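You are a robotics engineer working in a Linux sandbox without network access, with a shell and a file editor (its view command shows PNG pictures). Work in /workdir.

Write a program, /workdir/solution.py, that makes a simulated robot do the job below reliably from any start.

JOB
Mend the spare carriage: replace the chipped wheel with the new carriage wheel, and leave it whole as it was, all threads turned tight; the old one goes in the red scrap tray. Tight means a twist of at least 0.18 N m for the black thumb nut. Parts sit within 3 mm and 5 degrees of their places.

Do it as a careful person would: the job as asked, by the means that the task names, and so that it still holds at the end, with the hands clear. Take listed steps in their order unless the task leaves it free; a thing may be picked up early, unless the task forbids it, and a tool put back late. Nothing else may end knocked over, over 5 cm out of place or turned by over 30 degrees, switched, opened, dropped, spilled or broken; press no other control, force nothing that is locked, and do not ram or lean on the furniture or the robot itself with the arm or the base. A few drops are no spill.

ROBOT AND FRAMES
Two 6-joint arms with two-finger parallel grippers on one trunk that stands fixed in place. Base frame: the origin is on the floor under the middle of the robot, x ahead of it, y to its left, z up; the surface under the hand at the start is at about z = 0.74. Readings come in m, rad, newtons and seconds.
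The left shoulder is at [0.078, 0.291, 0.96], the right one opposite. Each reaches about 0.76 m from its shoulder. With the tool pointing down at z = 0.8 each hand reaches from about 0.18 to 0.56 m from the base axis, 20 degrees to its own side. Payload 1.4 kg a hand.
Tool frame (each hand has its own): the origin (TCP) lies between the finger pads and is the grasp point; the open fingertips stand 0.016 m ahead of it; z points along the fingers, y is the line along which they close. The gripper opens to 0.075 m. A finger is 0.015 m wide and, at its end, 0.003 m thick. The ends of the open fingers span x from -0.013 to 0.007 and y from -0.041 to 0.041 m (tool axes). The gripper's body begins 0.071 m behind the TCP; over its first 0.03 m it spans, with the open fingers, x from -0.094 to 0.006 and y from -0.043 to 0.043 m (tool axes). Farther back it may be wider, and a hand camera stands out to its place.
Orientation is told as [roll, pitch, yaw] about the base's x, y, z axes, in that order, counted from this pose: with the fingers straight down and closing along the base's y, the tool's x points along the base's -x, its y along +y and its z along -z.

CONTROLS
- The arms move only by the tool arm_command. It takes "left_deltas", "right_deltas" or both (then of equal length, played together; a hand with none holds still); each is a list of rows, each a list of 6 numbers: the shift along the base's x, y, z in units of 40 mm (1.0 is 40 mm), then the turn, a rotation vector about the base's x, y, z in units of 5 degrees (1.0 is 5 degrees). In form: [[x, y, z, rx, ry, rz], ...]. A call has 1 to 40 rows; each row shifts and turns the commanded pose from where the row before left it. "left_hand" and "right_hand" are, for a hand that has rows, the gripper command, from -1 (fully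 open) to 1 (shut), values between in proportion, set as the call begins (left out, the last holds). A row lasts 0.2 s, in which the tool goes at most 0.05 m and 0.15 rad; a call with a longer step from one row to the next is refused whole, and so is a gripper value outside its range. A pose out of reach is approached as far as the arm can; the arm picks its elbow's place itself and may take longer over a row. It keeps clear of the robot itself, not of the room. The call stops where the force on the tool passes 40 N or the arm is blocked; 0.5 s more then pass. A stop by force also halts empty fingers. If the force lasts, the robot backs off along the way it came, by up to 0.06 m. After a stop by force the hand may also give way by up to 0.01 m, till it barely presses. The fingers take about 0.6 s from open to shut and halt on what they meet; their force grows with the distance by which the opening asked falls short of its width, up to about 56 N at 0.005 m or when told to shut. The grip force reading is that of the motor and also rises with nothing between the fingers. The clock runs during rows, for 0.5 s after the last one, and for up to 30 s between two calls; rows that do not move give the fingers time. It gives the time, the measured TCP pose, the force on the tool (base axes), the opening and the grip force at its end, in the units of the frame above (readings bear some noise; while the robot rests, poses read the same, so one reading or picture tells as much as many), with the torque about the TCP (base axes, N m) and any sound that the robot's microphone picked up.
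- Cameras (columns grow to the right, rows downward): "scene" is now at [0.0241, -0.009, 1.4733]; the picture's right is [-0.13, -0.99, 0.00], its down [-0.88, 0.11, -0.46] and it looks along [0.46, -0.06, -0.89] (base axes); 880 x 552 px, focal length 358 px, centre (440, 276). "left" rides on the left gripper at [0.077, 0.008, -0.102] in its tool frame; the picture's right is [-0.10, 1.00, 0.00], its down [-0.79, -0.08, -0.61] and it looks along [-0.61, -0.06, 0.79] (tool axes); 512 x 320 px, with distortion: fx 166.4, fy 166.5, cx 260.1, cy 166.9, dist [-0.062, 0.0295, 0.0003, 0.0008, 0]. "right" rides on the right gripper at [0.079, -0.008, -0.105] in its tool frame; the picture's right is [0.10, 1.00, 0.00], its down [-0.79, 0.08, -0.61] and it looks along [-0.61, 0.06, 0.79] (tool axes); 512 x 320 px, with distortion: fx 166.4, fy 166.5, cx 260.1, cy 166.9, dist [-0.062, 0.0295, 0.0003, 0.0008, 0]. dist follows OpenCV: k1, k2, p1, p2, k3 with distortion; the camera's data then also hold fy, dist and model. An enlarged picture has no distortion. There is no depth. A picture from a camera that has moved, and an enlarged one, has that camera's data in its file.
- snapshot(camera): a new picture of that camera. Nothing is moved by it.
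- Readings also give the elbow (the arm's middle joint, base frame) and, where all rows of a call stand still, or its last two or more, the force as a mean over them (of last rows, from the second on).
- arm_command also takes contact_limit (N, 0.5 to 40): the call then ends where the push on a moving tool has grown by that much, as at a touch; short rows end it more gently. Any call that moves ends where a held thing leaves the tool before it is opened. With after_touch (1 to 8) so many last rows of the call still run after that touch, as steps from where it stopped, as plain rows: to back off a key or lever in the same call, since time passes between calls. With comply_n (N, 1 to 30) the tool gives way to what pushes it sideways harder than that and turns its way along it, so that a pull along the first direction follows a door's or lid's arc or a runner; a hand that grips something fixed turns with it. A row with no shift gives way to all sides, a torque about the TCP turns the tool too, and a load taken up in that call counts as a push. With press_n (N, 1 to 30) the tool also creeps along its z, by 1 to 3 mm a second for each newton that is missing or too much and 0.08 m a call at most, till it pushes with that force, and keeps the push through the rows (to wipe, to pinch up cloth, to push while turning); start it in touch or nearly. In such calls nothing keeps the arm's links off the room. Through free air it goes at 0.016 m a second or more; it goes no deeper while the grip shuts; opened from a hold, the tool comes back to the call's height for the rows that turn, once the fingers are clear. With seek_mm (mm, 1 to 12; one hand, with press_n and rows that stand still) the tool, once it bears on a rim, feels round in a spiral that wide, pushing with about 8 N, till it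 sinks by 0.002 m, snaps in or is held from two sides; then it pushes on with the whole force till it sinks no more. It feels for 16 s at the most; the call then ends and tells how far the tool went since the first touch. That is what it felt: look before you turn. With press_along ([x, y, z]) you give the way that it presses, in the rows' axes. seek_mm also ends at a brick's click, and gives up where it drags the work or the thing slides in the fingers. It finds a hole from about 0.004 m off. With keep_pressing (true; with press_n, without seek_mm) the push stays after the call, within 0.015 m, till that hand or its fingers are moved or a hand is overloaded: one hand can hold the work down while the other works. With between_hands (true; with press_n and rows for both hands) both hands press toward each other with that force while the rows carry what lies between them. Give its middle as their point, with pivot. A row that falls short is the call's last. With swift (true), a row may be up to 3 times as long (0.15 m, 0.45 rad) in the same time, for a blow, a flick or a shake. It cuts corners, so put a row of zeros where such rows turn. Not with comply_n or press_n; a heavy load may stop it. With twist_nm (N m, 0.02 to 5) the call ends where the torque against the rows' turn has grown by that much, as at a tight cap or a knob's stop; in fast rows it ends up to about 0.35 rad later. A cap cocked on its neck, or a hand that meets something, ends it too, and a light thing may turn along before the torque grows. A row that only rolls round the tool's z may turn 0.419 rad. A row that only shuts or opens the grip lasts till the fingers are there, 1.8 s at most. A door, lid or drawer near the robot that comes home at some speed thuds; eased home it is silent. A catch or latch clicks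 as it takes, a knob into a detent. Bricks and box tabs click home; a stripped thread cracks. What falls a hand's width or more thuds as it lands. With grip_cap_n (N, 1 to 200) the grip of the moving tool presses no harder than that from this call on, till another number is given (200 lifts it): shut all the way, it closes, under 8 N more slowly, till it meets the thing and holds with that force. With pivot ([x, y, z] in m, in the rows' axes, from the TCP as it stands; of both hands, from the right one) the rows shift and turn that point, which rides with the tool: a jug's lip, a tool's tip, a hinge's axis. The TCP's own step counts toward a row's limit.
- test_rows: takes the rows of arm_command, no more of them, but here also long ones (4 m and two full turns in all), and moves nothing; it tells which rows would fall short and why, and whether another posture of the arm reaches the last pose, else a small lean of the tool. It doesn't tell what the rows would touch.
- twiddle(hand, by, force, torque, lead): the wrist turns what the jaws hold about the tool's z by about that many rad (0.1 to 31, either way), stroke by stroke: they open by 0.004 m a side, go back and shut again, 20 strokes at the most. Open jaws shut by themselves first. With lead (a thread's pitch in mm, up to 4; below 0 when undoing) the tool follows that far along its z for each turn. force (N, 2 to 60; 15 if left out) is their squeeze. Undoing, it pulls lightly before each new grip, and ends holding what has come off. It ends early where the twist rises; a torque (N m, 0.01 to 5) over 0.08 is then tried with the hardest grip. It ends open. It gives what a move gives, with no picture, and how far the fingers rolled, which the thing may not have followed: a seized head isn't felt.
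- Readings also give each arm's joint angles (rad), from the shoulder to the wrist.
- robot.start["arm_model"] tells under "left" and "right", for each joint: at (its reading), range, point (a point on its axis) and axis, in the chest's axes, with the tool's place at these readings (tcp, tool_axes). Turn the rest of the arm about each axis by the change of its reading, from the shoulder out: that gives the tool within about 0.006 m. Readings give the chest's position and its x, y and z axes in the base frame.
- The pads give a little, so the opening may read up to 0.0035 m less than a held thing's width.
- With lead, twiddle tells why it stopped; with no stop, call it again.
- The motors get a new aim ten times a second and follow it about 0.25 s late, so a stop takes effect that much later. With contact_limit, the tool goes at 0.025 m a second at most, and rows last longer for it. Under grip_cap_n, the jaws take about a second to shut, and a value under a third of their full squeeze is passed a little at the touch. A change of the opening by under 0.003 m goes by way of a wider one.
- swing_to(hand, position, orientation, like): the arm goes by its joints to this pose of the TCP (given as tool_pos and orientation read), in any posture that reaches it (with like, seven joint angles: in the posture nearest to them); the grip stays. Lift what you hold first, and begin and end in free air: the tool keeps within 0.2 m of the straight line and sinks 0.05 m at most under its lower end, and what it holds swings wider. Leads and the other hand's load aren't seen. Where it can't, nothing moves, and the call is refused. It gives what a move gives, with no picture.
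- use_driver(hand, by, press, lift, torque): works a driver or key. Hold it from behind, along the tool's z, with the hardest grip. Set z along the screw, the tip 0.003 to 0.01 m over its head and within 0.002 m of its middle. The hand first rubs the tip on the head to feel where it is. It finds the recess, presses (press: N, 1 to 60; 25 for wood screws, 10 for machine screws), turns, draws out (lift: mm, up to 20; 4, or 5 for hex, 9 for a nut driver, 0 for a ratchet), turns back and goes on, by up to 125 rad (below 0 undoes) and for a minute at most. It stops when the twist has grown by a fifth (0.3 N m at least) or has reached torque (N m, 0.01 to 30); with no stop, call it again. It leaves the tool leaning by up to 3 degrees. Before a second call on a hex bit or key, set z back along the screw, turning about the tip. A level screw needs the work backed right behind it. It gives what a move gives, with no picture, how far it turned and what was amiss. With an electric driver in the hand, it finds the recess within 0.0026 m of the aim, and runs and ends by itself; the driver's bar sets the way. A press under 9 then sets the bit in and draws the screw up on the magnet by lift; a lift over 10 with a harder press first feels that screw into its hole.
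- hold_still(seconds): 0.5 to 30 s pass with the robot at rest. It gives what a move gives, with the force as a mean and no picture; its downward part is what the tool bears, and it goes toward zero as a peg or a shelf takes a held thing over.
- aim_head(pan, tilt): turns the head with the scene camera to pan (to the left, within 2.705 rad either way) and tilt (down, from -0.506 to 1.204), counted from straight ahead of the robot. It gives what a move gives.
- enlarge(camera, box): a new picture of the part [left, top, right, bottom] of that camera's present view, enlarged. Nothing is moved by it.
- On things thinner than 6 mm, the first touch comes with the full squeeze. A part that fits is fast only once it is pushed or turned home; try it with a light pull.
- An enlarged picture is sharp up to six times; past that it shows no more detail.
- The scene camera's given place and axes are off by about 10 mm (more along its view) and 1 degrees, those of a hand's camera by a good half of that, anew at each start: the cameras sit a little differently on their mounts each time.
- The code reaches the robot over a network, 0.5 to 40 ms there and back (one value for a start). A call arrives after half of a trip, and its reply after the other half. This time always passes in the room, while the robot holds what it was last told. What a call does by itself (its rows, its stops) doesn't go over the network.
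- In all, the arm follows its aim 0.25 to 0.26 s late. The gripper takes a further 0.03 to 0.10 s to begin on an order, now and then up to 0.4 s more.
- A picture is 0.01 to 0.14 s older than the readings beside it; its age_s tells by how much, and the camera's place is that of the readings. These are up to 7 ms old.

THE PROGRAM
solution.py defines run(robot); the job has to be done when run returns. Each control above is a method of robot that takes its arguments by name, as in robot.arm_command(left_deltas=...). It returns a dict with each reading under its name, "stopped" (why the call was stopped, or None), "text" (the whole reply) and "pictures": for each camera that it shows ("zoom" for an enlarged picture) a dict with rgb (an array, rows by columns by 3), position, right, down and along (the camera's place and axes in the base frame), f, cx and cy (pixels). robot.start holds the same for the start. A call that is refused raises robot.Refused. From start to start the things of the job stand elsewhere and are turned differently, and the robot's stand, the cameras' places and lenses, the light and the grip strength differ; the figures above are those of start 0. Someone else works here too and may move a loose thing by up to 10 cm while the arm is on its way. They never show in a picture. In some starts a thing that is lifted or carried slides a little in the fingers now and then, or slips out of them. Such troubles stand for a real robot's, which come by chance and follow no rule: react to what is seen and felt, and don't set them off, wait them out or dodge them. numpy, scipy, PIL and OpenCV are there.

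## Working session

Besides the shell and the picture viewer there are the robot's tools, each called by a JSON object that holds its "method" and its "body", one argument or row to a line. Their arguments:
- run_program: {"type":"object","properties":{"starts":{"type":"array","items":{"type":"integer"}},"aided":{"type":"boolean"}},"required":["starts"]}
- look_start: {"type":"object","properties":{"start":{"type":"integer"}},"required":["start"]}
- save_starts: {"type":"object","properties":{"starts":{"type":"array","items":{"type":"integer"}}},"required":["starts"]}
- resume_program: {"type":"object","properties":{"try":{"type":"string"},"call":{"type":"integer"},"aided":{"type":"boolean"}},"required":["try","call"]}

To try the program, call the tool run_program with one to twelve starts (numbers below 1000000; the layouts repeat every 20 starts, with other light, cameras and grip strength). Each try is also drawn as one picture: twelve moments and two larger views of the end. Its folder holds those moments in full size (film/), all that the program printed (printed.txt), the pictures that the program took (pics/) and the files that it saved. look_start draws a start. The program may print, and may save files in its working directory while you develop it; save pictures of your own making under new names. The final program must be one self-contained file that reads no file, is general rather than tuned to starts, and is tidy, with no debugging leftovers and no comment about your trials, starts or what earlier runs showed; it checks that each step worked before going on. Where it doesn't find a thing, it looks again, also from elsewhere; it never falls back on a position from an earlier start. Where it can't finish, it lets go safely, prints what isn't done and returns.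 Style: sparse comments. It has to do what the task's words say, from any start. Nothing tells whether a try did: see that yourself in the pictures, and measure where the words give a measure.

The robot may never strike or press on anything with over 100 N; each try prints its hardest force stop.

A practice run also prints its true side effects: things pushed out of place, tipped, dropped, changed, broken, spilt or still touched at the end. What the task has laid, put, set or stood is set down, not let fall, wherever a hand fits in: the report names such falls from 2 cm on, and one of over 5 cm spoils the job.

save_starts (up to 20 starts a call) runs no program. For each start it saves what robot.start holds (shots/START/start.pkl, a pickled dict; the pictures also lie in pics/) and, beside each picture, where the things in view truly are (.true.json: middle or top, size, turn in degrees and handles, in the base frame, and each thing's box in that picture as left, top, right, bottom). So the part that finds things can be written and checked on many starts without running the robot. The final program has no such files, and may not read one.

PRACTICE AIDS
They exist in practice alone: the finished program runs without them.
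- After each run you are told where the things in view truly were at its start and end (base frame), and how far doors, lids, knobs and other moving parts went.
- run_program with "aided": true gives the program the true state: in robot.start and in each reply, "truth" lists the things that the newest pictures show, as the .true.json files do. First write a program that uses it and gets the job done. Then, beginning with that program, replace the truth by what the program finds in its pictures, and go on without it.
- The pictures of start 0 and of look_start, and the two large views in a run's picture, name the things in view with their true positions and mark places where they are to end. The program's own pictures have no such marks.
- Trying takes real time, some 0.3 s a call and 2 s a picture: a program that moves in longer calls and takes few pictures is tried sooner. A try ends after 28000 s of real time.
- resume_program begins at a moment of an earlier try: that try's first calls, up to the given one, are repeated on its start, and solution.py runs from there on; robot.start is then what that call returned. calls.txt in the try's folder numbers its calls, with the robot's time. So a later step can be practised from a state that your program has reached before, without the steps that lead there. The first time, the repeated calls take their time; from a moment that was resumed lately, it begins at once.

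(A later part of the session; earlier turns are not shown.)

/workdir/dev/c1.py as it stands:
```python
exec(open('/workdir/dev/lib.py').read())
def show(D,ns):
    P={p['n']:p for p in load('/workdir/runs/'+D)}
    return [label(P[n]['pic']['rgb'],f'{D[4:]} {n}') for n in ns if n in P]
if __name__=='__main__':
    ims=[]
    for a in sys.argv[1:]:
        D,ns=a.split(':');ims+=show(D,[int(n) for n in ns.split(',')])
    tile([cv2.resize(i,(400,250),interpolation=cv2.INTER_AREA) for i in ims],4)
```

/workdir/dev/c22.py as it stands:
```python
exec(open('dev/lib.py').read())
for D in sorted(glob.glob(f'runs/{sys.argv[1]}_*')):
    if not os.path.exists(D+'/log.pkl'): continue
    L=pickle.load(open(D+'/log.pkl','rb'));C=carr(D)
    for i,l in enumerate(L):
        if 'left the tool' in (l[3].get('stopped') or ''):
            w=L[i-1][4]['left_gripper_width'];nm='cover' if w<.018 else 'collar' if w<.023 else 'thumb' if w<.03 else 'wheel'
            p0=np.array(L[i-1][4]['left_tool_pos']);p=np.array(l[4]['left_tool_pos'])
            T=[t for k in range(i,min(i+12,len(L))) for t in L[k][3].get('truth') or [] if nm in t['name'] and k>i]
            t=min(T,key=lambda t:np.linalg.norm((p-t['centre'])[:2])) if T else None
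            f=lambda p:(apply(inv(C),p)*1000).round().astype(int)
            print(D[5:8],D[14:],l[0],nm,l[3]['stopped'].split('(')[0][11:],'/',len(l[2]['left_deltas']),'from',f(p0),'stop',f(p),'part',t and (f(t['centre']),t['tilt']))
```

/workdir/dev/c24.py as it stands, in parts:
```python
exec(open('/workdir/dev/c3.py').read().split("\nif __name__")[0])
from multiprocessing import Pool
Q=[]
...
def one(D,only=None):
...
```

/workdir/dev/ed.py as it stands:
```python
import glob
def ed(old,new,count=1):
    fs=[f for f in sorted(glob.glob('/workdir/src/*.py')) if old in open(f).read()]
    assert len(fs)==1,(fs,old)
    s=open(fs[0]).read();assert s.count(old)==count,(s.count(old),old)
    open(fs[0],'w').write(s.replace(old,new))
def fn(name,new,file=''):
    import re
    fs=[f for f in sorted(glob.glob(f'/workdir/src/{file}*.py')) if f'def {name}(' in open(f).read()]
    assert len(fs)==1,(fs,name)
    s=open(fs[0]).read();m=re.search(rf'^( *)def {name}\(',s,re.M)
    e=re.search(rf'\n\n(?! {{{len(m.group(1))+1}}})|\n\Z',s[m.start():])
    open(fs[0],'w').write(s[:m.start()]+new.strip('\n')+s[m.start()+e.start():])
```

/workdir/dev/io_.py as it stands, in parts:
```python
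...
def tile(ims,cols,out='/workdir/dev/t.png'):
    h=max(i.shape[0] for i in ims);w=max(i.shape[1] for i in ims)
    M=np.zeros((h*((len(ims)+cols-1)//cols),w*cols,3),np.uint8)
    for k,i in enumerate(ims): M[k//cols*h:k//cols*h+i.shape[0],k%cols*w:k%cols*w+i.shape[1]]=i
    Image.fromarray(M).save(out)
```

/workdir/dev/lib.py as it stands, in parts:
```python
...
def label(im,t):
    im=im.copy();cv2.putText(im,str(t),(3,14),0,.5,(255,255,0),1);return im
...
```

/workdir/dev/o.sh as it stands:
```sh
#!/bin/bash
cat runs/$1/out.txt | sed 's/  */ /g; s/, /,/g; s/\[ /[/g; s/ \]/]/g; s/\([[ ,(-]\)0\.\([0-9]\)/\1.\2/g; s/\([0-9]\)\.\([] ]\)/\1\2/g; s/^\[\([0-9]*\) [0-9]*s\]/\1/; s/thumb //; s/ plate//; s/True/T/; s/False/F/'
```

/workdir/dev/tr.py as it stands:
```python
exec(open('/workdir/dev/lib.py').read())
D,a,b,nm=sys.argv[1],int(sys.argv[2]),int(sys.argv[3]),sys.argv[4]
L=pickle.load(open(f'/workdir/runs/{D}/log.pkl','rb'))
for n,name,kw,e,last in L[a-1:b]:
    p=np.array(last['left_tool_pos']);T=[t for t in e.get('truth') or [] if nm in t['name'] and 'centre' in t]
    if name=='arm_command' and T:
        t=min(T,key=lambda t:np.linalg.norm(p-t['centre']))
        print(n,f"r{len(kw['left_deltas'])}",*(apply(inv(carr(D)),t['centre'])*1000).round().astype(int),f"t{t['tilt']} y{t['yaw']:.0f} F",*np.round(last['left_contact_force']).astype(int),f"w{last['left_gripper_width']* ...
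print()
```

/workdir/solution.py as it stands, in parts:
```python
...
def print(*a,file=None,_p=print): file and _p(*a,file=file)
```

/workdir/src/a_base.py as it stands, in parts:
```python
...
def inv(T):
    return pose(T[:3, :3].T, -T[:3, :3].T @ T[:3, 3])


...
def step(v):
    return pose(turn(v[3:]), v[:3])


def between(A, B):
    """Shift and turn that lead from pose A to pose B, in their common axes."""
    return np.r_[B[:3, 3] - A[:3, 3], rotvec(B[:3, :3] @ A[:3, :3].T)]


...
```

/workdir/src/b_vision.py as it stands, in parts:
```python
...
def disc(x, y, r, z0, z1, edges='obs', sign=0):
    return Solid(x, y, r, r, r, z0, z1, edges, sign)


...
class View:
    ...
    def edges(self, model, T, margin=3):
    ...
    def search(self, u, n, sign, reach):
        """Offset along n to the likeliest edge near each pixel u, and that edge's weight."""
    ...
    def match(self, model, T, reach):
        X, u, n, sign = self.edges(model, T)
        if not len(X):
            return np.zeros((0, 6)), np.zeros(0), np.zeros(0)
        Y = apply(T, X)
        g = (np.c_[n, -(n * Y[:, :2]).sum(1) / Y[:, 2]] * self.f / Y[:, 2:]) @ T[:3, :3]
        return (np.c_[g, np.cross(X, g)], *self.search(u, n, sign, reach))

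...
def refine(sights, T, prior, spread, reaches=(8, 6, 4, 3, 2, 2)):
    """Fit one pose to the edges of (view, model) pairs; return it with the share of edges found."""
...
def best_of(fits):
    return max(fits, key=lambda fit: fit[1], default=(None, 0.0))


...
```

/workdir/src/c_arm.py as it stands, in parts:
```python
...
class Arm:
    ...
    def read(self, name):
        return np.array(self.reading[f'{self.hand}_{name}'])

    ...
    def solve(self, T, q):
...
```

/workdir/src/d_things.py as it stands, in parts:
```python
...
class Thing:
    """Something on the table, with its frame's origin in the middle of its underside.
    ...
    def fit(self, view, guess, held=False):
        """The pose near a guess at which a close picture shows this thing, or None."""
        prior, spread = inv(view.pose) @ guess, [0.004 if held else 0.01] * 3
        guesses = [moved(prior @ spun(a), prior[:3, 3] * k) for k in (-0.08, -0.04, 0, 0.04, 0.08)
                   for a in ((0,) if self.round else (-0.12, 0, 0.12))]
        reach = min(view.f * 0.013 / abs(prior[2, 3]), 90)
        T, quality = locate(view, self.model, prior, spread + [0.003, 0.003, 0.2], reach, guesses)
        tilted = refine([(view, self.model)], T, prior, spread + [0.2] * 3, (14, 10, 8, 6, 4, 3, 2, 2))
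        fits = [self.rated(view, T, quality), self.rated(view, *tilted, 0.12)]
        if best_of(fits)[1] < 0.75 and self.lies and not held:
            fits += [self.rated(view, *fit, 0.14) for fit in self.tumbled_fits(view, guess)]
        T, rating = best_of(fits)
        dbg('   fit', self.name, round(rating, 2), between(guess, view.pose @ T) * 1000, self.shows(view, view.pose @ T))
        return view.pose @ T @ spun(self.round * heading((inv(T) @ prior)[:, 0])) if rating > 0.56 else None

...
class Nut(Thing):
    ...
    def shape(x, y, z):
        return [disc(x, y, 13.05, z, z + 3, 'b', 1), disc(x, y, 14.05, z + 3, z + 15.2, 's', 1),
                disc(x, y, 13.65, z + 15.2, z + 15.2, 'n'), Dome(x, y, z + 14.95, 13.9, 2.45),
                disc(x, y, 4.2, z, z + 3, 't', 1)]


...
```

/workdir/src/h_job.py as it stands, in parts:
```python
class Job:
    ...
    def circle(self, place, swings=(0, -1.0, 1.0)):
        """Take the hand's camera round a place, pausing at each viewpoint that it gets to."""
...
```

View /workdir/dev/t.png

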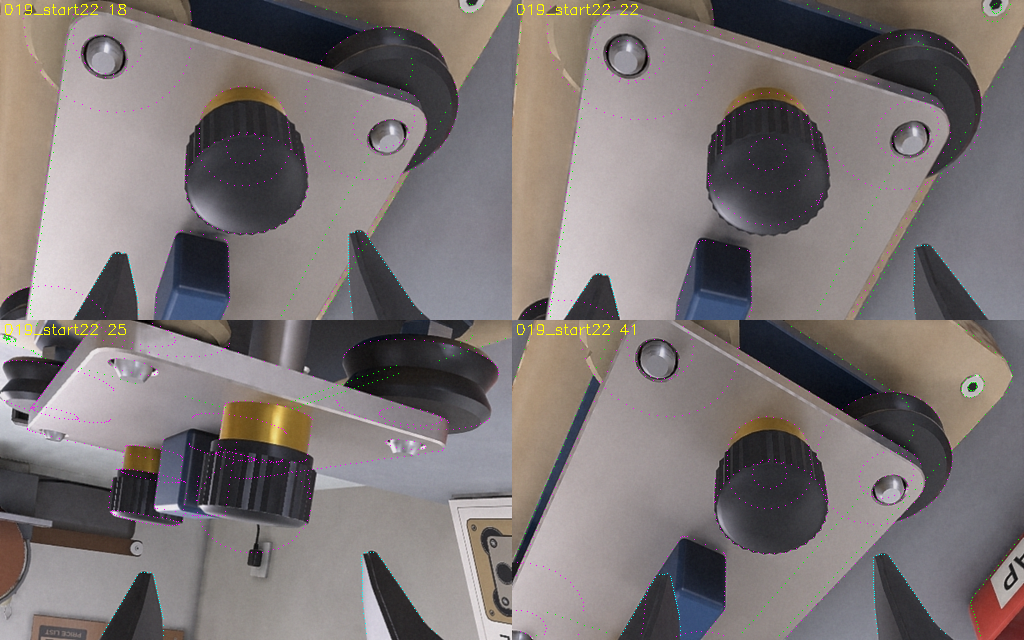

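```bash
cd /workdir && cat > dev/t1.py <<'E'
import sys;sys.argv=['x','019']
exec(open('/workdir/dev/c24.py').read().split("\nif __name__")[0])
_r=Thing.rated
L=[]
def r(self,view,T,q,doubt=0.):
    o=_r(self,view,T,q,doubt);L.append((round(q,2),round(o[1],2),doubt,T));return o
Thing.rated=r
ims=[]
for k in (18,22,41):
    L.clear();o=one('/workdir/runs/019_start22',[k])[0];print(k,[l[:3] for l in L[:2]],max((l[:3] for l in L),key=lambda l:l[1]))
    v,th=o['v'],o['th']
    for T in (L[0][3],max(L,key=lambda l:l[1])[3]):
        im=np.clip(255*(v.rgb/255.)**.6,0,255).astype(np.uint8)
        X,u,nn,s=v.edges(th.model,T);off,w=v.search(u,nn,s,2)
        for uu,oo,ww in zip(u,off,w): cv2.circle(im,tuple(int(a) for a in uu.round()),1,(0,255,0) if abs(oo)<1.2 and ww>.5 else (255,255,0) if abs(oo)<1.2 else (255,0,0),-1)
        ims.append(label(im,str(k)))
tile(ims[:4],2)
E
python3 dev/t1.py
```

```text
18 [(0.74, 0.74, 0.0), (0.79, 0.67, 0.12)] (1.0, 0.86, 0.14)
22 [(0.58, 0.58, 0.0), (0.66, 0.54, 0.12)] (0.58, 0.58, 0.0)
41 [(0.76, 0.76, 0.0), (0.78, 0.66, 0.12)] (0.76, 0.76, 0.0)
```

```bash
cd /workdir && for s in 22 29 35 36; do echo == $s; bash dev/o.sh 019_start$s | grep -vE ' undo | look |thud' | tail -32 | cut -c1-130; done
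```

```text
== 22
353 fit cover .44 [.8 -1 .7 .1 0 3.3] T
353 UPSET the cover has moved
357 fit cover .42 [-.7 1.5 3.9 -.3 -.3 2.7] T
360 fit cover .39 [-1.5 -.6 2.9 -0 -.2 1.3] T
363 fit cover .43 [-6.5 -4.6 10 .1 .1 1.5] T
366 fit cover .58 [-1.4 -3.8 3.4 -1.2 .8 -1.1] T
366 at cover F [489.9 106.9 763.5] err [-47.3 -82.1 .5] tilt 34
369 fit cover .67 [1.4 3.4 -3.3 -.3 -.7 2.5] T
369 at cover F [491.3 110.3 760.2] err [-45.9 -78.6 -2.8] tilt 34
371 landed [-.1 -.1 .5] [.5 .2 .1]
372 gripped .0
372 UPSET the fingers missed the cover
376 fit cover .64 [-.1 .3 -.3 .7 -.1 -1.4] T
376 at cover F [491.3 110.7 760] err [-46 -78.3 -3] tilt 34
379 fit cover .45 [.8 -1.1 .7 .1 .1 3.2] T
379 UPSET the cover has moved
383 fit cover .44 [-.8 .8 1.8 -.1 -.1 5.7] T
386 fit cover .4 [-1.5 -.7 3.1 -0 -0 -3.1] T
389 fit cover .35 [1.5 .9 2.4 -.4 -.3 10.5] T
392 fit cover .58 [-1.5 -3.8 3.5 -1.1 .7 -1.3] T
392 at cover F [489.8 106.9 763.5] err [-47.4 -82.1 .5] tilt 34
392 FAILED the cover did not get to its place Traceback (most recent call last):
 File "solution.py",line 1441,in run
 action(*parts)
 ~~~~~~^^^^^^^^
 File "solution.py",line 1379,in take_off
 self.bring(part,self.park,lambda p: p.pose[2,3] < TABLE + .007 and tilt(p.pose) < .15,self.bench.berth(part))
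 ~~~~~~~~~~^^^^^^^^^^^^^^^^^^^^^^^^^^^^^^^^^^^^^^^^^^^^^^^^^^^^^^^^^^^^^^^^^^^^^^^^^^^^^^^^^^^^^^^^^^^^^^^^^^^^^^^^^
 File "solution.py",line 1376,in bring
 raise Failed(f'the {part.name} did not get to its place')
<run_path>.Failed: the cover did not get to its place

== 29
327 fit cover .46 [-12.7 4 22.7 .7 .5 7] T
330 fit cover .34 [23.7 -9.8 6.2 -158.7 -6.9 71.7] T
333 fit cover .35 [-7.4 -5.5 14.7 -.8 -.2 5.3] T
336 fit cover .56 [3 2.1 -11 -.5 -.3 -0] T
339 fit cover .54 [6.2 3.2 -11.2 .1 -.9 2.5] T
342 fit cover .4 [-5.5 -8.5 16.9 -2.9 1.5 -2.6] T
347 fit cover .46 [-7.4 .7 24.4 1 1.2 -1.7] T
350 fit cover .34 [30 -13.1 7.4 -180 -14.5 72.5] T
353 fit cover .38 [1.2 -10.7 16.5 1.1 -.5 0] T
356 fit cover .54 [6 3.2 -10.1 -.3 .2 3.6] T
359 fit cover .48 [12.7 -1.8 -16.6 .5 .5 2.5] T
362 fit cover .52 [7.6 -1.4 -10.5 -.4 .3 4.3] T
367 fit cover .47 [-9.3 2.7 25.1 -.7 -.3 -2.1] T
370 fit cover .4 [12.2 8.7 16.1 -.4 -.1 .1] T
373 fit cover .4 [1.7 -6.6 13.5 -1.4 0 -1.6] T
376 fit cover .44 [-6.5 3.7 17.6 -.1 -.5 3.6] T
379 fit cover .41 [15.4 9.6 8.4 -.4 .6 6.8] T
382 fit cover .39 [1.7 -7.9 10.1 -.4 -.2 4.7] T
382 FAILED the cover was not found Traceback (most recent call last):
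 File "solution.py",line 1441,in run
 action(*parts)
 ~~~~~~^^^^^^^^
 File "solution.py",line 1383,in fit_on
 self.bring(part,self.put_on,lambda p: self.carriage.seats(p,rise),self.carriage.seat_of(part))
 ~~~~~~~~~~^^^^^^^^^^^^^^^^^^^^^^^^^^^^^^^^^^^^^^^^^^^^^^^^^^^^^^^^^^^^^^^^^^^^^^^^^^^^^^^^^^^^^^^^
 File "solution.py",line 1373,in bring
 self.find(part)
 ~~~~~~~~~^^^^^^
 File "solution.py",line 1224,in find
 raise Failed(f'the {thing.name} was not found')
<run_path>.Failed: the cover was not found

== 35
319 fit new wheel 1.0 [-.7 1.9 2.4 .1 .7 0] T
319 at new wheel F [234.7 164.5 742.2] err [-1.1 1.5 2.2] tilt 0
321 landed [-1.6 .8 .1] [-.2 .3 1.3]
322 gripped .0377
327 fit new wheel 1.0 [.5 .2 -.2 -.8 .2 -0] T
327 in hand err [.1 -.3 .9] tilt 1
332 in [1.9 -1.6 12.6] [1.4 1.7 7.2]
334 in [-1.2 -.7 .2] [.8 0 .5]
336 in [-.9 -.7 1.4] [.2 -.4 3.4]
341 fit new wheel 1.0 [.9 .4 .2 -.1 .3 -0] T
341 at new wheel T [340.7 69.1 772.6] err [-.3 -.2 .6] tilt 0
341 STEP fit a cover
343 fit cover .18 [13 3.3 45.8 177.9 390.8 25.4] F
343 UPSET the cover has moved
346 fit cover .16 [10.1 4.9 45.4 234.7 385.1 344.9] F
348 fit cover .19 [20.1 -27.1 20.6 -15.7 725.8 225.3] F
352 fit cover .84 [-2.6 4.3 .6 -6.9 -6.2 1.3] T
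352 at cover F [556 -102.6 741.9] err [6.5 .7 1.9] tilt 0
352 FAILED the hand does not get at the cover Traceback (most recent call last):
 File "solution.py",line 1441,in run
 action(*parts)
 ~~~~~~^^^^^^^^
 File "solution.py",line 1383,in fit_on
 self.bring(part,self.put_on,lambda p: self.carriage.seats(p,rise),self.carriage.seat_of(part))
 ~~~~~~~~~~^^^^^^^^^^^^^^^^^^^^^^^^^^^^^^^^^^^^^^^^^^^^^^^^^^^^^^^^^^^^^^^^^^^^^^^^^^^^^^^^^^^^^^^^
 File "solution.py",line 1362,in bring
 self.take(part,*(self.plan.righting(part) if lying else self.plan.grasp(part,*targets)))
 ~~~~~~~~~~~~~~~^^^^^^^^^^^^^^^^
 File "solution.py",line 964,in grasp
 raise Failed(f'the hand does not get at the {part.name}')
<run_path>.Failed: the hand does not get at the cover

== 36
381 fit collar .98 [-.2 .1 .3 -.3 .1 2] T
381 at collar F [353.2 137.6 738.5] err [-2.2 -1.9 -1] tilt 0
387 landed [-.8 .7 12.2] [-7.6 6.2 31]
387 gripped .0385
387 UPSET the fingers missed the collar
390 fit collar .98 [.5 .3 .2 -.2 .2 2.5] T
390 at collar F [353.7 137.9 738.7] err [-1.7 -1.6 -.8] tilt 0
392 fit collar 1.0 [.1 1.2 0 0 .1 -.4] T
392 at collar F [353.9 139.1 738.7] err [-1.6 -.5 -.8] tilt 0
398 landed [-2.6 1.2 11.9] [-10.7 5.5 30.9]
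398 gripped .0381
398 UPSET the fingers missed the collar
401 fit collar .98 [.4 -.6 -.2 .1 -0 -.4] T
401 at collar F [354.3 138.4 738.6] err [-1.2 -1.1 -.9] tilt 0
403 fit collar .98 [-1.4 -.3 0 -.1 .2 1.5] T
403 at collar F [352.9 138.2 738.6] err [-2.5 -1.4 -.9] tilt 0
409 landed [.5 -.6 15.1] [-6.2 5.9 29.8]
409 gripped .0383
409 UPSET the fingers missed the collar
412 fit collar .98 [.4 -.4 .5 -.3 .2 .2] T
412 at collar F [353.3 137.8 739.1] err [-2.2 -1.8 -.4] tilt 0
412 FAILED the collar did not get to its place Traceback (most recent call last):
 File "solution.py",line 1441,in run
 action(*parts)
 ~~~~~~^^^^^^^^
 File "solution.py",line 1383,in fit_on
 self.bring(part,self.put_on,lambda p: self.carriage.seats(p,rise),self.carriage.seat_of(part))
 ~~~~~~~~~~^^^^^^^^^^^^^^^^^^^^^^^^^^^^^^^^^^^^^^^^^^^^^^^^^^^^^^^^^^^^^^^^^^^^^^^^^^^^^^^^^^^^^^^^
 File "solution.py",line 1376,in bring
 raise Failed(f'the {part.name} did not get to its place')
<run_path>.Failed: the collar did not get to its place
```

View /workdir/dev/t.png

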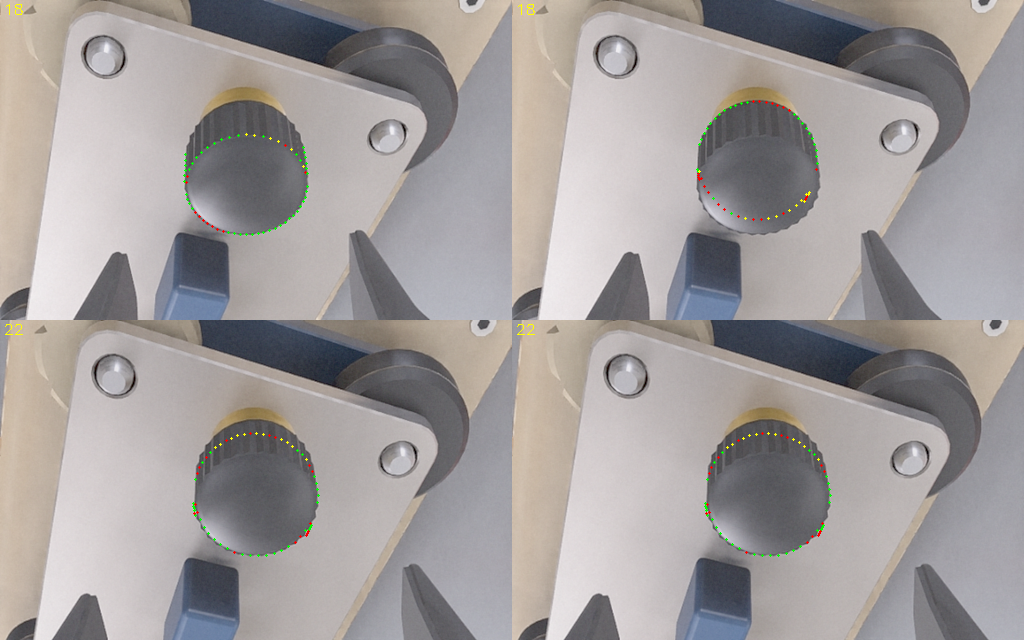

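```bash
cd /workdir && cat src/c_arm.py
```

```text
FINGER = np.array([(6.9, 21.9, -46), (6.5, 7.7, -11.4), (6.5, 2.9, 15.6), (6.5, -0.1, 15.6), (-5.6, -0.1, 14.8),
                   (-24.1, 0.5, -5.35), (-44.85, 1.85, -30)]) * MM
JOINTS = [0, 1, 3, 4, 5, 6]
DRAG = np.array([4, 12, 11, 8, 5, 7]) * 1e-3
STIFFNESS = np.array([80, 80, 80, 10, 10, 10])
SHAKE = np.array([10, 36, -30, 18, 10, 15]) * 1e-3
BENT = 0.72  # with the elbow straighter than this, the hand strays from its readings


def finger_points(width, side):
    return (FINGER + [0, width / 2, 0]) * [1, side, 1]


def finger_model(width):
    rims = [finger_points(width, side)[::side] for side in (-1, 1)]
    return [Line(a, b) for rim in rims for a, b in zip(rim, rim[1:])]


def box_points(centre, half):
    axes = [np.linspace(-1, 1, int(h / 0.007) + 2) for h in half]
    X = np.stack(np.meshgrid(*axes), -1).reshape(-1, 3)
    return centre + X[np.abs(X).max(1) == 1] * half


class Arm:
    """One arm, addressed in true poses: its joint errors are learnt from what its camera sees."""

    def __init__(self, robot, hand):
        self.robot, self.hand, self.reading = robot, hand, robot.start
        model = robot.start['arm_model'][hand]
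        chest = pose(Rotation.from_matrix(np.array(robot.start['chest axes']).T).as_matrix(),
                     robot.start['chest position'])
        self.zero, self.limits = np.array(model['at'])[JOINTS], np.array(model['range'])[JOINTS]
        self.points = apply(chest, np.array(model['point'])[JOINTS])
        self.axes = np.array(model['axis'])[JOINTS] @ chest[:3, :3].T
        self.axes /= np.linalg.norm(self.axes, axis=1)[:, None]
        self.home = chest @ pose(Rotation.from_matrix(np.array(model['tool_axes']).T).as_matrix(), model['tcp'])
        self.base = self.points[0]
        self.q = self.aim = self.solve(self.read_pose(), self.zero)
        self.mount = inv(self.read_pose()) @ camera_pose(robot.start['pictures'][hand])
        self.offsets, self.shift, self.fixes = np.zeros(6), np.zeros(3), []
        self.nudge = np.zeros(6)

    def read(self, name):
        return np.array(self.reading[f'{self.hand}_{name}'])

    def read_pose(self):
        R = Rotation.from_euler('xyz', self.read('orientation')).as_matrix()
        return pose(R @ FINGERS_DOWN, self.read('tool_pos'))

    @property
    def width(self):
        return float(self.read('gripper_width'))

    def forward(self, q):
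        T, axes, points = np.eye(4), [], []
        turns = turn(self.axes * (q - self.zero)[:, None])
        for axis, point, R in zip(self.axes, self.points, turns):
            axes.append(T[:3, :3] @ axis)
            points.append(apply(T, point))
            T = T @ pose(R, point - R @ point)
        T = T @ self.home
        return T, np.c_[np.cross(axes, T[:3, 3] - np.array(points)), axes].T

    def solve(self, T, q):
        for _ in range(40):
            now, J = self.forward(q)
            error = between(now, T)
            if np.abs(error).max() < 1e-6:
                return q
            dq = np.linalg.solve(J.T @ J + 1e-6 * np.eye(6), J.T @ error)
            q = q + dq * min(1, 0.3 / np.abs(dq).max())
            q[2] = max(q[2], 0.02)
        return None

    def joints_for(self, T, near=None):
        q = self.solve(moved(T, -self.shift - self.nudge[:3], -self.nudge[3:]),
                       (self.q if near is None else near) + self.offsets)
        return None if q is None else q - self.offsets

    def joints_near(self, T, near):
        """Joints for a pose on the way, drawn in a little where the arm would be too short."""
        for share in np.linspace(0, 0.3, 12) ** 2:
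            q = self.joints_for(moved(T, (self.base - T[:3, 3]) * [share, share, 0]), near)
            if q is not None and q[2] > BENT - 0.04:
                return q
        raise Upset('a place is out of reach')

    def pose_at(self, q):
        return moved(self.forward(q + self.offsets)[0], self.shift + self.nudge[:3], self.nudge[3:])

    def bend(self, T):
        """The elbow's angle with the tool at this pose; 0 where the arm can't get there."""
        wrist = apply(T @ inv(self.home), self.points[3])
        if np.linalg.norm(wrist - np.r_[self.base[:2], self.points[1, 2]]) > 0.545:
            return 0.0
        q = self.joints_for(T, self.zero)
        inside = q is not None and (q > self.limits[:, 0] + 0.06).all() and (q < self.limits[:, 1] - 0.06).all()
        return q[2] if inside else 0.0

    def hull(self, width):
        """Points on the fingers, the gripper's body and the camera, in the tool's frame."""
        rims = [finger_points(width, side) for side in (-1, 1)]
        fingers = [np.linspace(a, b, 5) for rim in rims for a, b in zip(rim, rim[1:])]
        return np.vstack([*fingers, box_points([-0.044, 0, -0.086], [0.055, 0.048, 0.02]),
                          box_points([-0.044, 0, -0.16], [0.04, 0.04, 0.05]),
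                          apply(self.mount, box_points([0, 0, -0.012], [0.032, 0.026, 0.017]))])

    @property
    def tool(self):
        return self.pose_at(self.q)

    @property
    def camera(self):
        return self.tool @ self.mount

    def learn(self, tool):
        """Take in the true pose of the tool as it stands."""
        self.fixes = self.fixes[-39:] + [(self.q, tool)]
        spread = np.array([0.02, 0.012, 0.012, 0.06, 0.06, 0.06, 0.025, 0.025, 0.01])
        noise = np.array([0.6] * 3 + [3.0] * 3) * 1e-3 * len(self.fixes) ** 0.25

        def misfit(x, q, T):
            return between(moved(self.forward(q + x[:6])[0], x[6:]), T)

        fit = least_squares(lambda y: np.concatenate([y] + [misfit(y * spread, *f) / noise for f in self.fixes]),
                            np.r_[self.offsets, self.shift] / spread, loss='soft_l1', f_scale=3, max_nfev=8)
        x = fit.x * spread
        self.offsets, self.shift = x[:6], x[6:]
        self.nudge = misfit(x, self.q, tool)

    def call(self, name, **options):
        self.reading = getattr(self.robot, name)(**options)
        q = self.read('joint angles')[JOINTS]
        fine = self.solve(self.read_pose(), q)
        self.q = q if fine is None else fine
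        return self.reading

    def rows(self, path, swift):
        poses = [self.forward(q)[0] for q in [self.aim, *path]]
        for way in map(between, poses, poses[1:]):
            n = int(max(np.linalg.norm(way[:3]) / 0.049, np.linalg.norm(way[3:]) / 0.148) / (3 if swift else 1)) + 1
            yield from [(np.r_[way[:3] / 0.04, np.degrees(way[3:]) / 5] / n).tolist()] * n

    def send(self, path, width=None, **options):
        """Play a list of joint aims, one for each row."""
        if width is not None:
            options[f'{self.hand}_hand'] = float(np.clip(1 - 2 * width / 0.075, -1, 1))
        rows = list(self.rows(path, options.get('swift')))
        for k in range(0, len(rows), 40):
            reply = self.call('arm_command', **options, **{f'{self.hand}_deltas': rows[k:k + 40]})
            if reply['stopped'] or 'out of reach' in reply['text']:
                self.aim = self.q
                raise Upset(reply['stopped'] or 'the arm fell short')
        self.aim = path[-1]

    def route(self, goals, pace=0.03, swing=0.11):
        """Joint path along straight lines through the goals, easing in and out."""
        q, here, path = self.q, self.tool, []
        for goal in goals:
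            way = between(here, goal)
            n = int(np.ceil(max(np.linalg.norm(way[:3]) / pace, np.linalg.norm(way[3:]) / swing, 1e-6)))
            for s in np.clip((np.arange(n + 1) + 0.5) / n, 0, 1):
                q = self.joints_near(moved(here, s * way[:3], s * way[3:]), q)
                path.append(q)
            here = goal
        return path

    def led(self, path):
        """The same path, with each joint aimed ahead by what its friction holds it back."""
        lead, out = np.clip(self.aim - self.q, -DRAG, DRAG), []
        for a, b in zip([self.q] + path, path):
            lead = np.clip(lead + 4 * (b - a), -DRAG, DRAG)
            out.append(b + lead)
        return out

    def pressing(self, path, force):
        """The aims that lead the tool along a path while it pushes straight down."""
        return [q - self.forward(q)[1][2] * force / STIFFNESS for q in self.led(path)]

    @staticmethod
    def shaken(q):
        """A dying shake frees the joints from friction and leaves them at q."""
        return [q + SHAKE * a * (-1) ** k for k, a in enumerate(np.linspace(1, 0.25, 8))] + [q]

    def move(self, *goals, width=None, pace=0.03):
        self.send(self.led(self.route(goals, pace)), width)

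    def settle(self, goal, within=0.001, tries=3):
        """Go to a pose in free air, precisely."""
        for _ in range(tries):
            path = self.route([goal])
            self.send(path[:-1] + self.shaken(path[-1]))
            miss = np.linalg.norm(between(self.tool, goal)[:3] * [1, 1, 0.7])
            self.aim = self.aim + (self.q - self.aim) * (0.8 if miss > 0.006 else 0.5)
            if miss < within:
                break

    def land(self, goal, tries=3):
        """Come down to a pose, pushing a little where friction holds the arm up; return the height left."""
        self.move(goal, pace=0.005)
        for _ in range(tries):
            miss = between(self.tool, goal)[:3]
            if miss[2] < -0.001:
                self.send([self.aim + (self.joints_for(goal) - self.q) * min(1, 0.003 / np.linalg.norm(miss))])
        return self.tool[2, 3] - goal[2, 3]

    def grip(self, width, rows=3, **options):
        self.send([self.aim] * rows, width, **options)

    def let_go(self, width):
        self.send([self.q])
        self.grip(width)

    def stand_aside(self):
        side = np.sign(self.base[1])
        self.move(pose(attitude(0.85 * side, 0), [0.2, 0.46 * side, 1.0]))

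    def picture(self, points, border=6, most=5.5):
        view = close_up(self.robot, self.hand, apply(inv(self.camera), points), border, most)
        view.pose = self.camera
        for side in (-1, 1):
            rim = apply(inv(self.mount), finger_points(self.width, side))
            root = apply(inv(self.mount), [(x, side * (self.width / 2 + y), -0.06)
                                           for x in (0.007, -0.07) for y in (0.002, 0.026)])
            view.hide(rim[1:6])
            view.hide(np.vstack([rim[[0, 1, 5, 6]], root]))
        view.hide(apply(inv(self.mount), corners([-0.044, 0, -0.068], [0.05, 0.06, 0.008])))
        return view

    def find_mount(self):
        """Measure where the camera sits on the hand, from the outline of the fingers."""
        sights, prior = [], inv(self.mount)
        for width in (0.075, 0.03):
            self.grip(width)
            tips = np.vstack([finger_points(0.075, side)[1:6] for side in (-1, 1)] + [[0, 0, -0.03]])
            sights.append((close_up(self.robot, self.hand, apply(prior, tips), 24), finger_model(self.width)))
        guesses = [moved(prior, np.array([x, y, z]) * MM) for x in (-7, 0, 7) for y in (-7, 0, 7)
                   for z in (-18, -12, -6, 0, 6, 12, 18)]
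        starts = [T for view, model in sights for T in view.scan(model, guesses, 36)]
        T, quality = best_of(refine(sights, T, prior, [0.004] * 3 + [0.003] * 3, (12, 8, 6, 4, 3, 2, 2)) for T in starts)
        if quality > 0.75:
            self.mount = inv(T)
        return quality > 0.75
```

```bash
cd /workdir && cp -r src /tmp/src_019 && cat > dev/t2.py <<'E'
exec(open('dev/ed.py').read())
ed("disc(x, y, 14.05, z + 3, z + 15.2, 's', 1)","disc(x, y, 14.05, z + 5, z + 15.2, 's', 1)")
fn('refine','''def refine(sights, T, prior, spread, reaches=(8, 6, 4, 3, 2)):
    """Fit one pose to the edges of (view, model) pairs; return it with the share of edges found."""
    def matches(reach):
        return [np.concatenate(a) for a in zip(*(view.match(model, T, reach) for view, model in sights))]

    W = np.diag(1 / np.asarray(spread, float) ** 2)
    for reach in reaches:
        J, offset, weight = matches(reach)
        change, pull = np.zeros(6), W @ between(np.eye(4), inv(T) @ prior)
        for cut in (2 * reach, reach, 0.6 * reach, max(1.2, 0.4 * reach)):
            w = weight * np.clip(1 - ((offset - J @ change) / cut) ** 2, 0, 1) ** 2
            change = np.linalg.solve((J.T * w) @ J + W, J.T @ (w * offset) + pull)
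        T = T @ step(change)
    _, offset, weight = matches(2)
    return T, float((weight * (np.abs(offset) < 1.2)).mean()) if len(offset) > 11 else 0.0
''')
ed("(14, 10, 8, 6, 4, 3, 2, 2)","(14, 10, 8, 6, 4, 3, 2)")
ed("(12, 8, 6, 4, 3, 2, 2)","(12, 8, 6, 4, 3, 2)")
ed("""        if best_of(fits)[1] < 0.75 and self.lies and not held:""",
"""        enough = 0.6 if np.linalg.norm((T - prior)[:3, 3]) < 0.002 else 0.75
        if best_of(fits)[1] < enough and self.lies and not held:""")
E
python3 dev/t2.py; grep -n "def refine" -A22 src/b_vision.py | tail -8; python3 dev/t1.py; bash dev/o.sh 019_start29 | grep -vE ' undo | look |thud' | grep -A14 'INJECT cover' | tail -16| cut -c1-110;  bash dev/o.sh 019_start22 | grep -vE ' undo | look |thud' | grep -A12 'INJECT cover' | cut -c1-110
```

```text
223-
224-
225-def best_of(fits):
226-    return max(fits, key=lambda fit: fit[1], default=(None, 0.0))
227-
228-
229-def locate(view, model, prior, spread, reach, guesses=None, keep=3):
230-    starts = [prior] + view.scan(model, guesses or [prior], reach, keep)
18 [(0.76, 0.76, 0.0), (0.78, 0.66, 0.12)] (0.76, 0.76, 0.0)
22 [(0.55, 0.55, 0.0), (0.3, 0.18, 0.12)] (0.79, 0.65, 0.14)
41 [(0.79, 0.79, 0.0), (0.8, 0.68, 0.12)] (0.79, 0.79, 0.0)
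--
244 UPSET INJECT cover 0 [-64.2 28.4 129.4]
244 UPSET injected
248 fit cover .28 [7.1 2.3 3.4 -.3 -.8 105.9] T
251 fit cover .31 [-8 22.1 37.2 806.7 257.6 181.1] T
254 fit cover .27 [7.6 -25.3 9 -146 -287.3 312.1] T
257 fit cover .24 [-.5 -6.8 36.7 -537.1 546.2 236.4] F
262 fit cover .56 [11.2 5.7 -5.2 -.9 -.5 -4.1] T
264 fit cover .56 [.1 -.1 -.1 -1 -.6 -1.3] T
267 fit cover .28 [16.2 11.5 17.5 -83.8 -27.8 43] T
270 fit cover .51 [11.8 2 -5.9 -.3 0 -4.6] T
273 fit cover .32 [5 -1.5 -19.6 .1 .2 -3.8] T
276 fit cover .23 [3 -8 6.2 -.3 .1 -3.9] T
279 fit cover .21 [9.6 20.2 21 -467.7 585.6 585.7] F
284 fit cover .36 [18.6 -8 20.7 426.9 600.5 171.4] F
287 fit cover .26 [15.6 -24.4 .2 119.1 27.4 -194.9] T
209 UPSET INJECT cover 0 [-35.1 30.3 120.9]
209 UPSET injected
213 fit cover .37 [-11.3 -32.1 21.4 .6 438.7 -96.5] T
216 fit cover .36 [-9.5 -13.1 -10.6 -.2 .2 -103.3] T
219 fit cover .29 [8.5 14.1 12.4 781.6 391.8 -244.5] T
222 fit cover .39 [17.4 11.7 26.6 -335.9 660 98.1] T
227 fit cover .44 [-11.1 .8 20.5 -.1 .2 -5.1] T
230 fit cover .43 [7.6 -5.3 -27 .6 -.1 -5.9] T
233 fit cover .41 [23.1 17.3 17.6 -109.1 708.7 29.9] T
236 fit cover .36 [-2.1 -.9 .6 -.5 -.2 23.1] T
239 fit cover .35 [-4.4 -12.5 5.7 .1 .5 46.4] T
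242 fit cover .27 [-.2 -14.2 2.3 .3 0 45.9] T
247 fit cover .39 [-2.7 5.9 26.1 .8 .1 176.5] T
```

```bash
cd /workdir && python3 dev/c1.py 019_start29:248,251,254,257 019_start22:213,216,219,222 >/dev/null; python3 dev/tr.py 019_start29 244 250 cover | tail -2; python3 dev/tr.py 019_start22 209 215 cover | tail -2
```

```text
244 r2 -72 95 37 t34 y-17 F -1 1 0 w0; 245 r3 -72 95 37 t34 y-17 F -1 0 -1 w14; 246 r2 -72 95 37 t34 y-17 F -2 0 0 w14; 249 r12 -72 95 37 t34 y-17 F 0 -1 0 w14; 
209 r2 -26 88 38 t34 y-55 F 0 0 0 w0; 210 r3 -26 88 38 t34 y-55 F 0 0 0 w14; 211 r2 -26 88 38 t34 y-55 F -1 0 -1 w14; 214 r14 -26 88 38 t34 y-55 F 1 0 0 w14; 
```

View /workdir/dev/t.png

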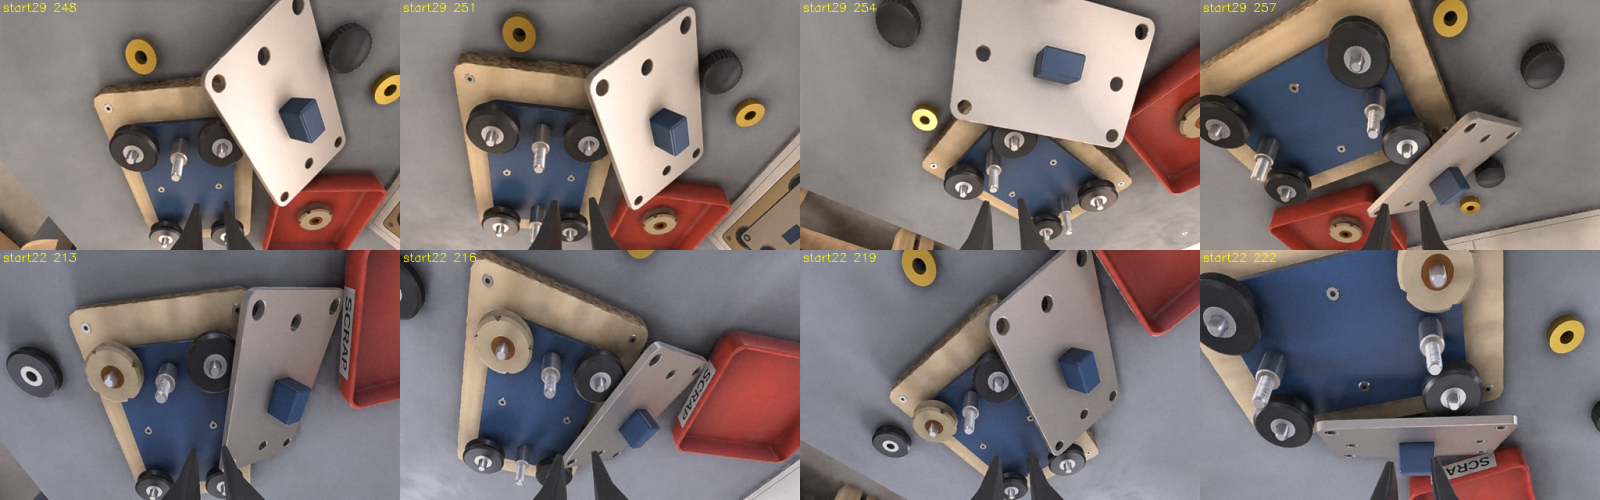

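```bash
cd /workdir && python3 dev/c1.py 019_start36:381,390,392,401 >/dev/null; bash dev/o.sh 019_start36 | grep -E 'UPSET|TEXT|landed|STEP' | tail -24 | cut -c1-140; python3 dev/tr.py 019_start36 381 388 collar | tail -2;  bash dev/o.sh 019_start35 | grep -E 'cover' | head -12 | cut -c1-100; python3 dev/c22.py '01[4-7]' | tail -42 | cut -c1-130
```

```text
282 landed [0 .3 .1] [.4 -1.3 .3]
300 STEP fit a collar
302 UPSET the collar has moved
320 landed [-1.6 .6 .8] [.7 0 .6]
324 TEXT arm_command ['heard: thud'] None
325 UPSET INJECT collar 0 [-110.5 -31.4 144.5]
325 UPSET injected
335 TEXT arm_command ['stopped in row 1 (left hand): the force on the tool passed its limit at 40 N (the readings are from after the stop); 
335 UPSET stopped in row 1 (left hand): the force on the tool passed its limit at 40 N (the readings are from after the stop); the commanded
345 landed [1.5 -1.1 12.7] [-3.7 4.4 23.2]
345 UPSET the fingers missed the collar
356 landed [.1 -1.3 8.8] [-11.8 10.4 28.8]
356 UPSET the fingers missed the collar
366 landed [.6 -1.3 12.9] [-7.1 1.8 22.6]
366 UPSET the fingers missed the collar
377 landed [-2.3 -.5 8.5] [-15.5 9.8 31.5]
377 UPSET the fingers missed the collar
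378 TEXT arm_command ['stopped in row 1 (left hand): the force on the tool passed its limit at 47 N (the readings are from after the stop); 
387 landed [-.8 .7 12.2] [-7.6 6.2 31]
387 UPSET the fingers missed the collar
398 landed [-2.6 1.2 11.9] [-10.7 5.5 30.9]
398 UPSET the fingers missed the collar
409 landed [.5 -.6 15.1] [-6.2 5.9 29.8]
409 UPSET the fingers missed the collar
382 r10 -106 -29 4 t0 y-27 F -1 1 1 w38; 383 r10 -106 -29 4 t0 y-27 F -1 1 4 w38; 384 r4 -106 -29 4 t0 y-27 F -6 6 22 w38; 385 r1 -106 -29 4 t0 y-27 F -6 6 25 w38; 386 r1 -106 -29 4 t0 y-27 F -7 7 27 w38; 387 r1 -106 -29 4 t0 y-27 F -8 6 31 w38; 388 r3 -106 -29 4 t0 y-27 F -1 2 4 w53; 
260 STEP take a cover off
263 fit cover .88 [.1 -0 -.2 4 -2.3 1.9] T
263 at cover T [407.2 54 786.8] err [.1 -.5 -.2] tilt 0
274 fit cover .6 [1 -.3 3.9 -2.4 -5.2 -1.3] F
274 at cover F [486.7 -148 743.9] err [1.1 -4.5 3.9] tilt 0
341 STEP fit a cover
343 fit cover .18 [13 3.3 45.8 177.9 390.8 25.4] F
343 UPSET the cover has moved
346 fit cover .16 [10.1 4.9 45.4 234.7 385.1 344.9] F
348 fit cover .19 [20.1 -27.1 20.6 -15.7 725.8 225.3] F
352 fit cover .84 [-2.6 4.3 .6 -6.9 -6.2 1.3] T
352 at cover F [556 -102.6 741.9] err [6.5 .7 1.9] tilt 0
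016 6 178 collar row 18  / 18 from [ 42  10 108] stop [-172  -48   38] part (array([-166,  -55,    4]), 0)
017 21 241 collar row 9  / 9 from [-295  258   15] stop [-293  261   59] part (array([-293,  262,    4]), 0)
017 32 209 cover row 13  / 19 from [-211   29   70] stop [-81   6 136] part (array([-172,   12,   15]), 0)
017 37 119 thumb row 23  / 23 from [ 51  -4 135] stop [-277  145   46] part (array([-253,  172,   13]), 90)
017 37 191 cover row 1  / 15 from [-253  120   62] stop [-253  121   64] part (array([ 0,  0, 62]), 0)
017 37 306 cover row 10  / 19 from [-159  155   62] stop [-98  88 130] part (array([-159,  155,   15]), 0)
017 38 63 thumb row 17  / 20 from [-52   8 134] stop [-187  184  112] part (array([-140,  144,    8]), 0)
017 39 164 collar row 18  / 18 from [ 46   1 114] stop [-121  112   45] part (array([-133,  104,    4]), 0)
017 39 183 cover row 15  / 20 from [ -4   0 114] stop [-223  120  130] part (array([-217,  114,   15]), 0)
```

View /workdir/dev/t.png

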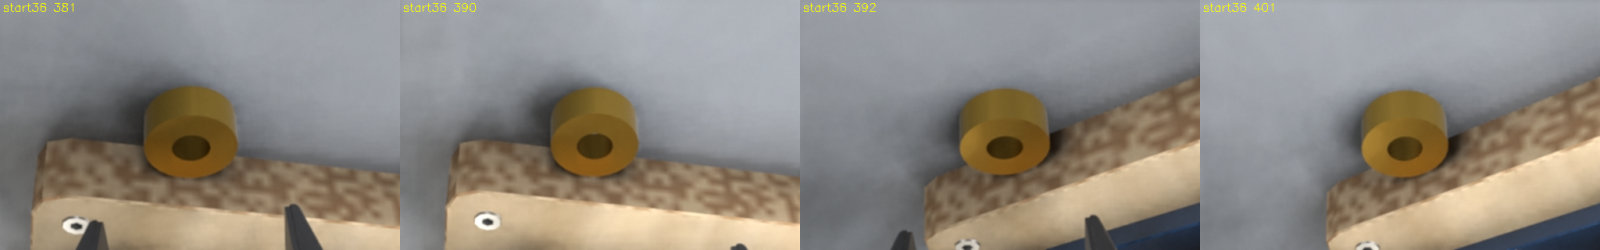

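```bash
cd /workdir && cat dev/c16.py; ls runs/019_start35 runs/019_start35/film | head -30
```

```text
exec(open('dev/c13.py').read().split("if __name__")[0])
import time
off=float(sys.argv[1]);ims=[]
for s,D,v,A,B in benches():
    P=Planner(A,B);c=B.carriage
    A.offsets[3]=off;A.shift=(A.home-A.pose_at(A.zero))[:3,3]+(c.pose-carr(D))[:3,3]
    im=np.nan_to_num(np.dstack(v.tints(GRID)))*120;im[...,1]+=40*(B.room>0);im=np.clip(im,0,255).astype(np.uint8).copy()
    def desc(part,place,hold):
        cost,T=P.tool_at(part,place,hold);a=heading(-T[:,0]@spun(P.outward(place)));return ('%.1f/'%a if abs(a)>.5 else '')+'%.0f'%(cost*1000)
    def lean(h): return '%.2f'%np.arctan2(-h[0,2],-h[2,2])
    out=[str(s)];t0=time.time()
    for part in c.nuts+c.collars+[c.cover]:
        b=B.berth(part);h=P.hold_between(part,part.pose,b)
        if part is c.nuts[1] or part is c.cover: out+=[lean(h),desc(part,part.pose,h),desc(part,b,h)]
        if isinstance(part,Nut): out+=['sw%.1f'%Wrench(A,part.pose,h).swing]
        part.pose=b;part.seated=False
        im[part.model[0].distance(apply(inv(b),GRID))<0]=(255,255,0)
    old=c.wheels[0];h=P.hold_between(old,old.pose);t1=time.time()
    T=P.tool_in_tray(old,h);t2=time.time()
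    out+=['| fall %.0f tilt %.0f lean %.2f bend %.2f j6 %.1f'%((apply(T@h,UP*.007)[2]-B.tray.pose[2,3]-.011)*1000,np.degrees(tilt(T@h)),np.pi-tilt(T),A.bend(T),A.joints_for(T,A.zero)[5])+str((apply(inv(B.tray.pose)@T@h,UP*.007)[:2]*1000).round().astype(int)) if T is not None else 'NOTRAY']
    seat=old.pose;old.pose=B.tray.pose
    h=P.hold_between(B.spare,B.spare.pose,seat);out+=['| new',lean(h),desc(B.spare,B.spare.pose,h),desc(B.spare,seat,h),'t %.0f'%(t2-t1)]
    print(' '.join(out).replace('0.','.'))
    ims.append(label(cv2.resize(im[::-1,::-1],None,fx=1.1,fy=1.1),s))
tile(ims,5,f'dev/t{int(off>0)}.png')
runs/019_start35:
calls.txt
film
film.png
log.pkl
notes.pkl
out.txt
pics
printed.txt
solution.py
start.pkl

runs/019_start35/film:
00_0s.png
01_31s.png
02_74s.png
03_104s.png
04_135s.png
05_190s.png
06_243s.png
07_347s.png
08_438s.png
09_548s.png
10_756s.png
11_826s.png
```

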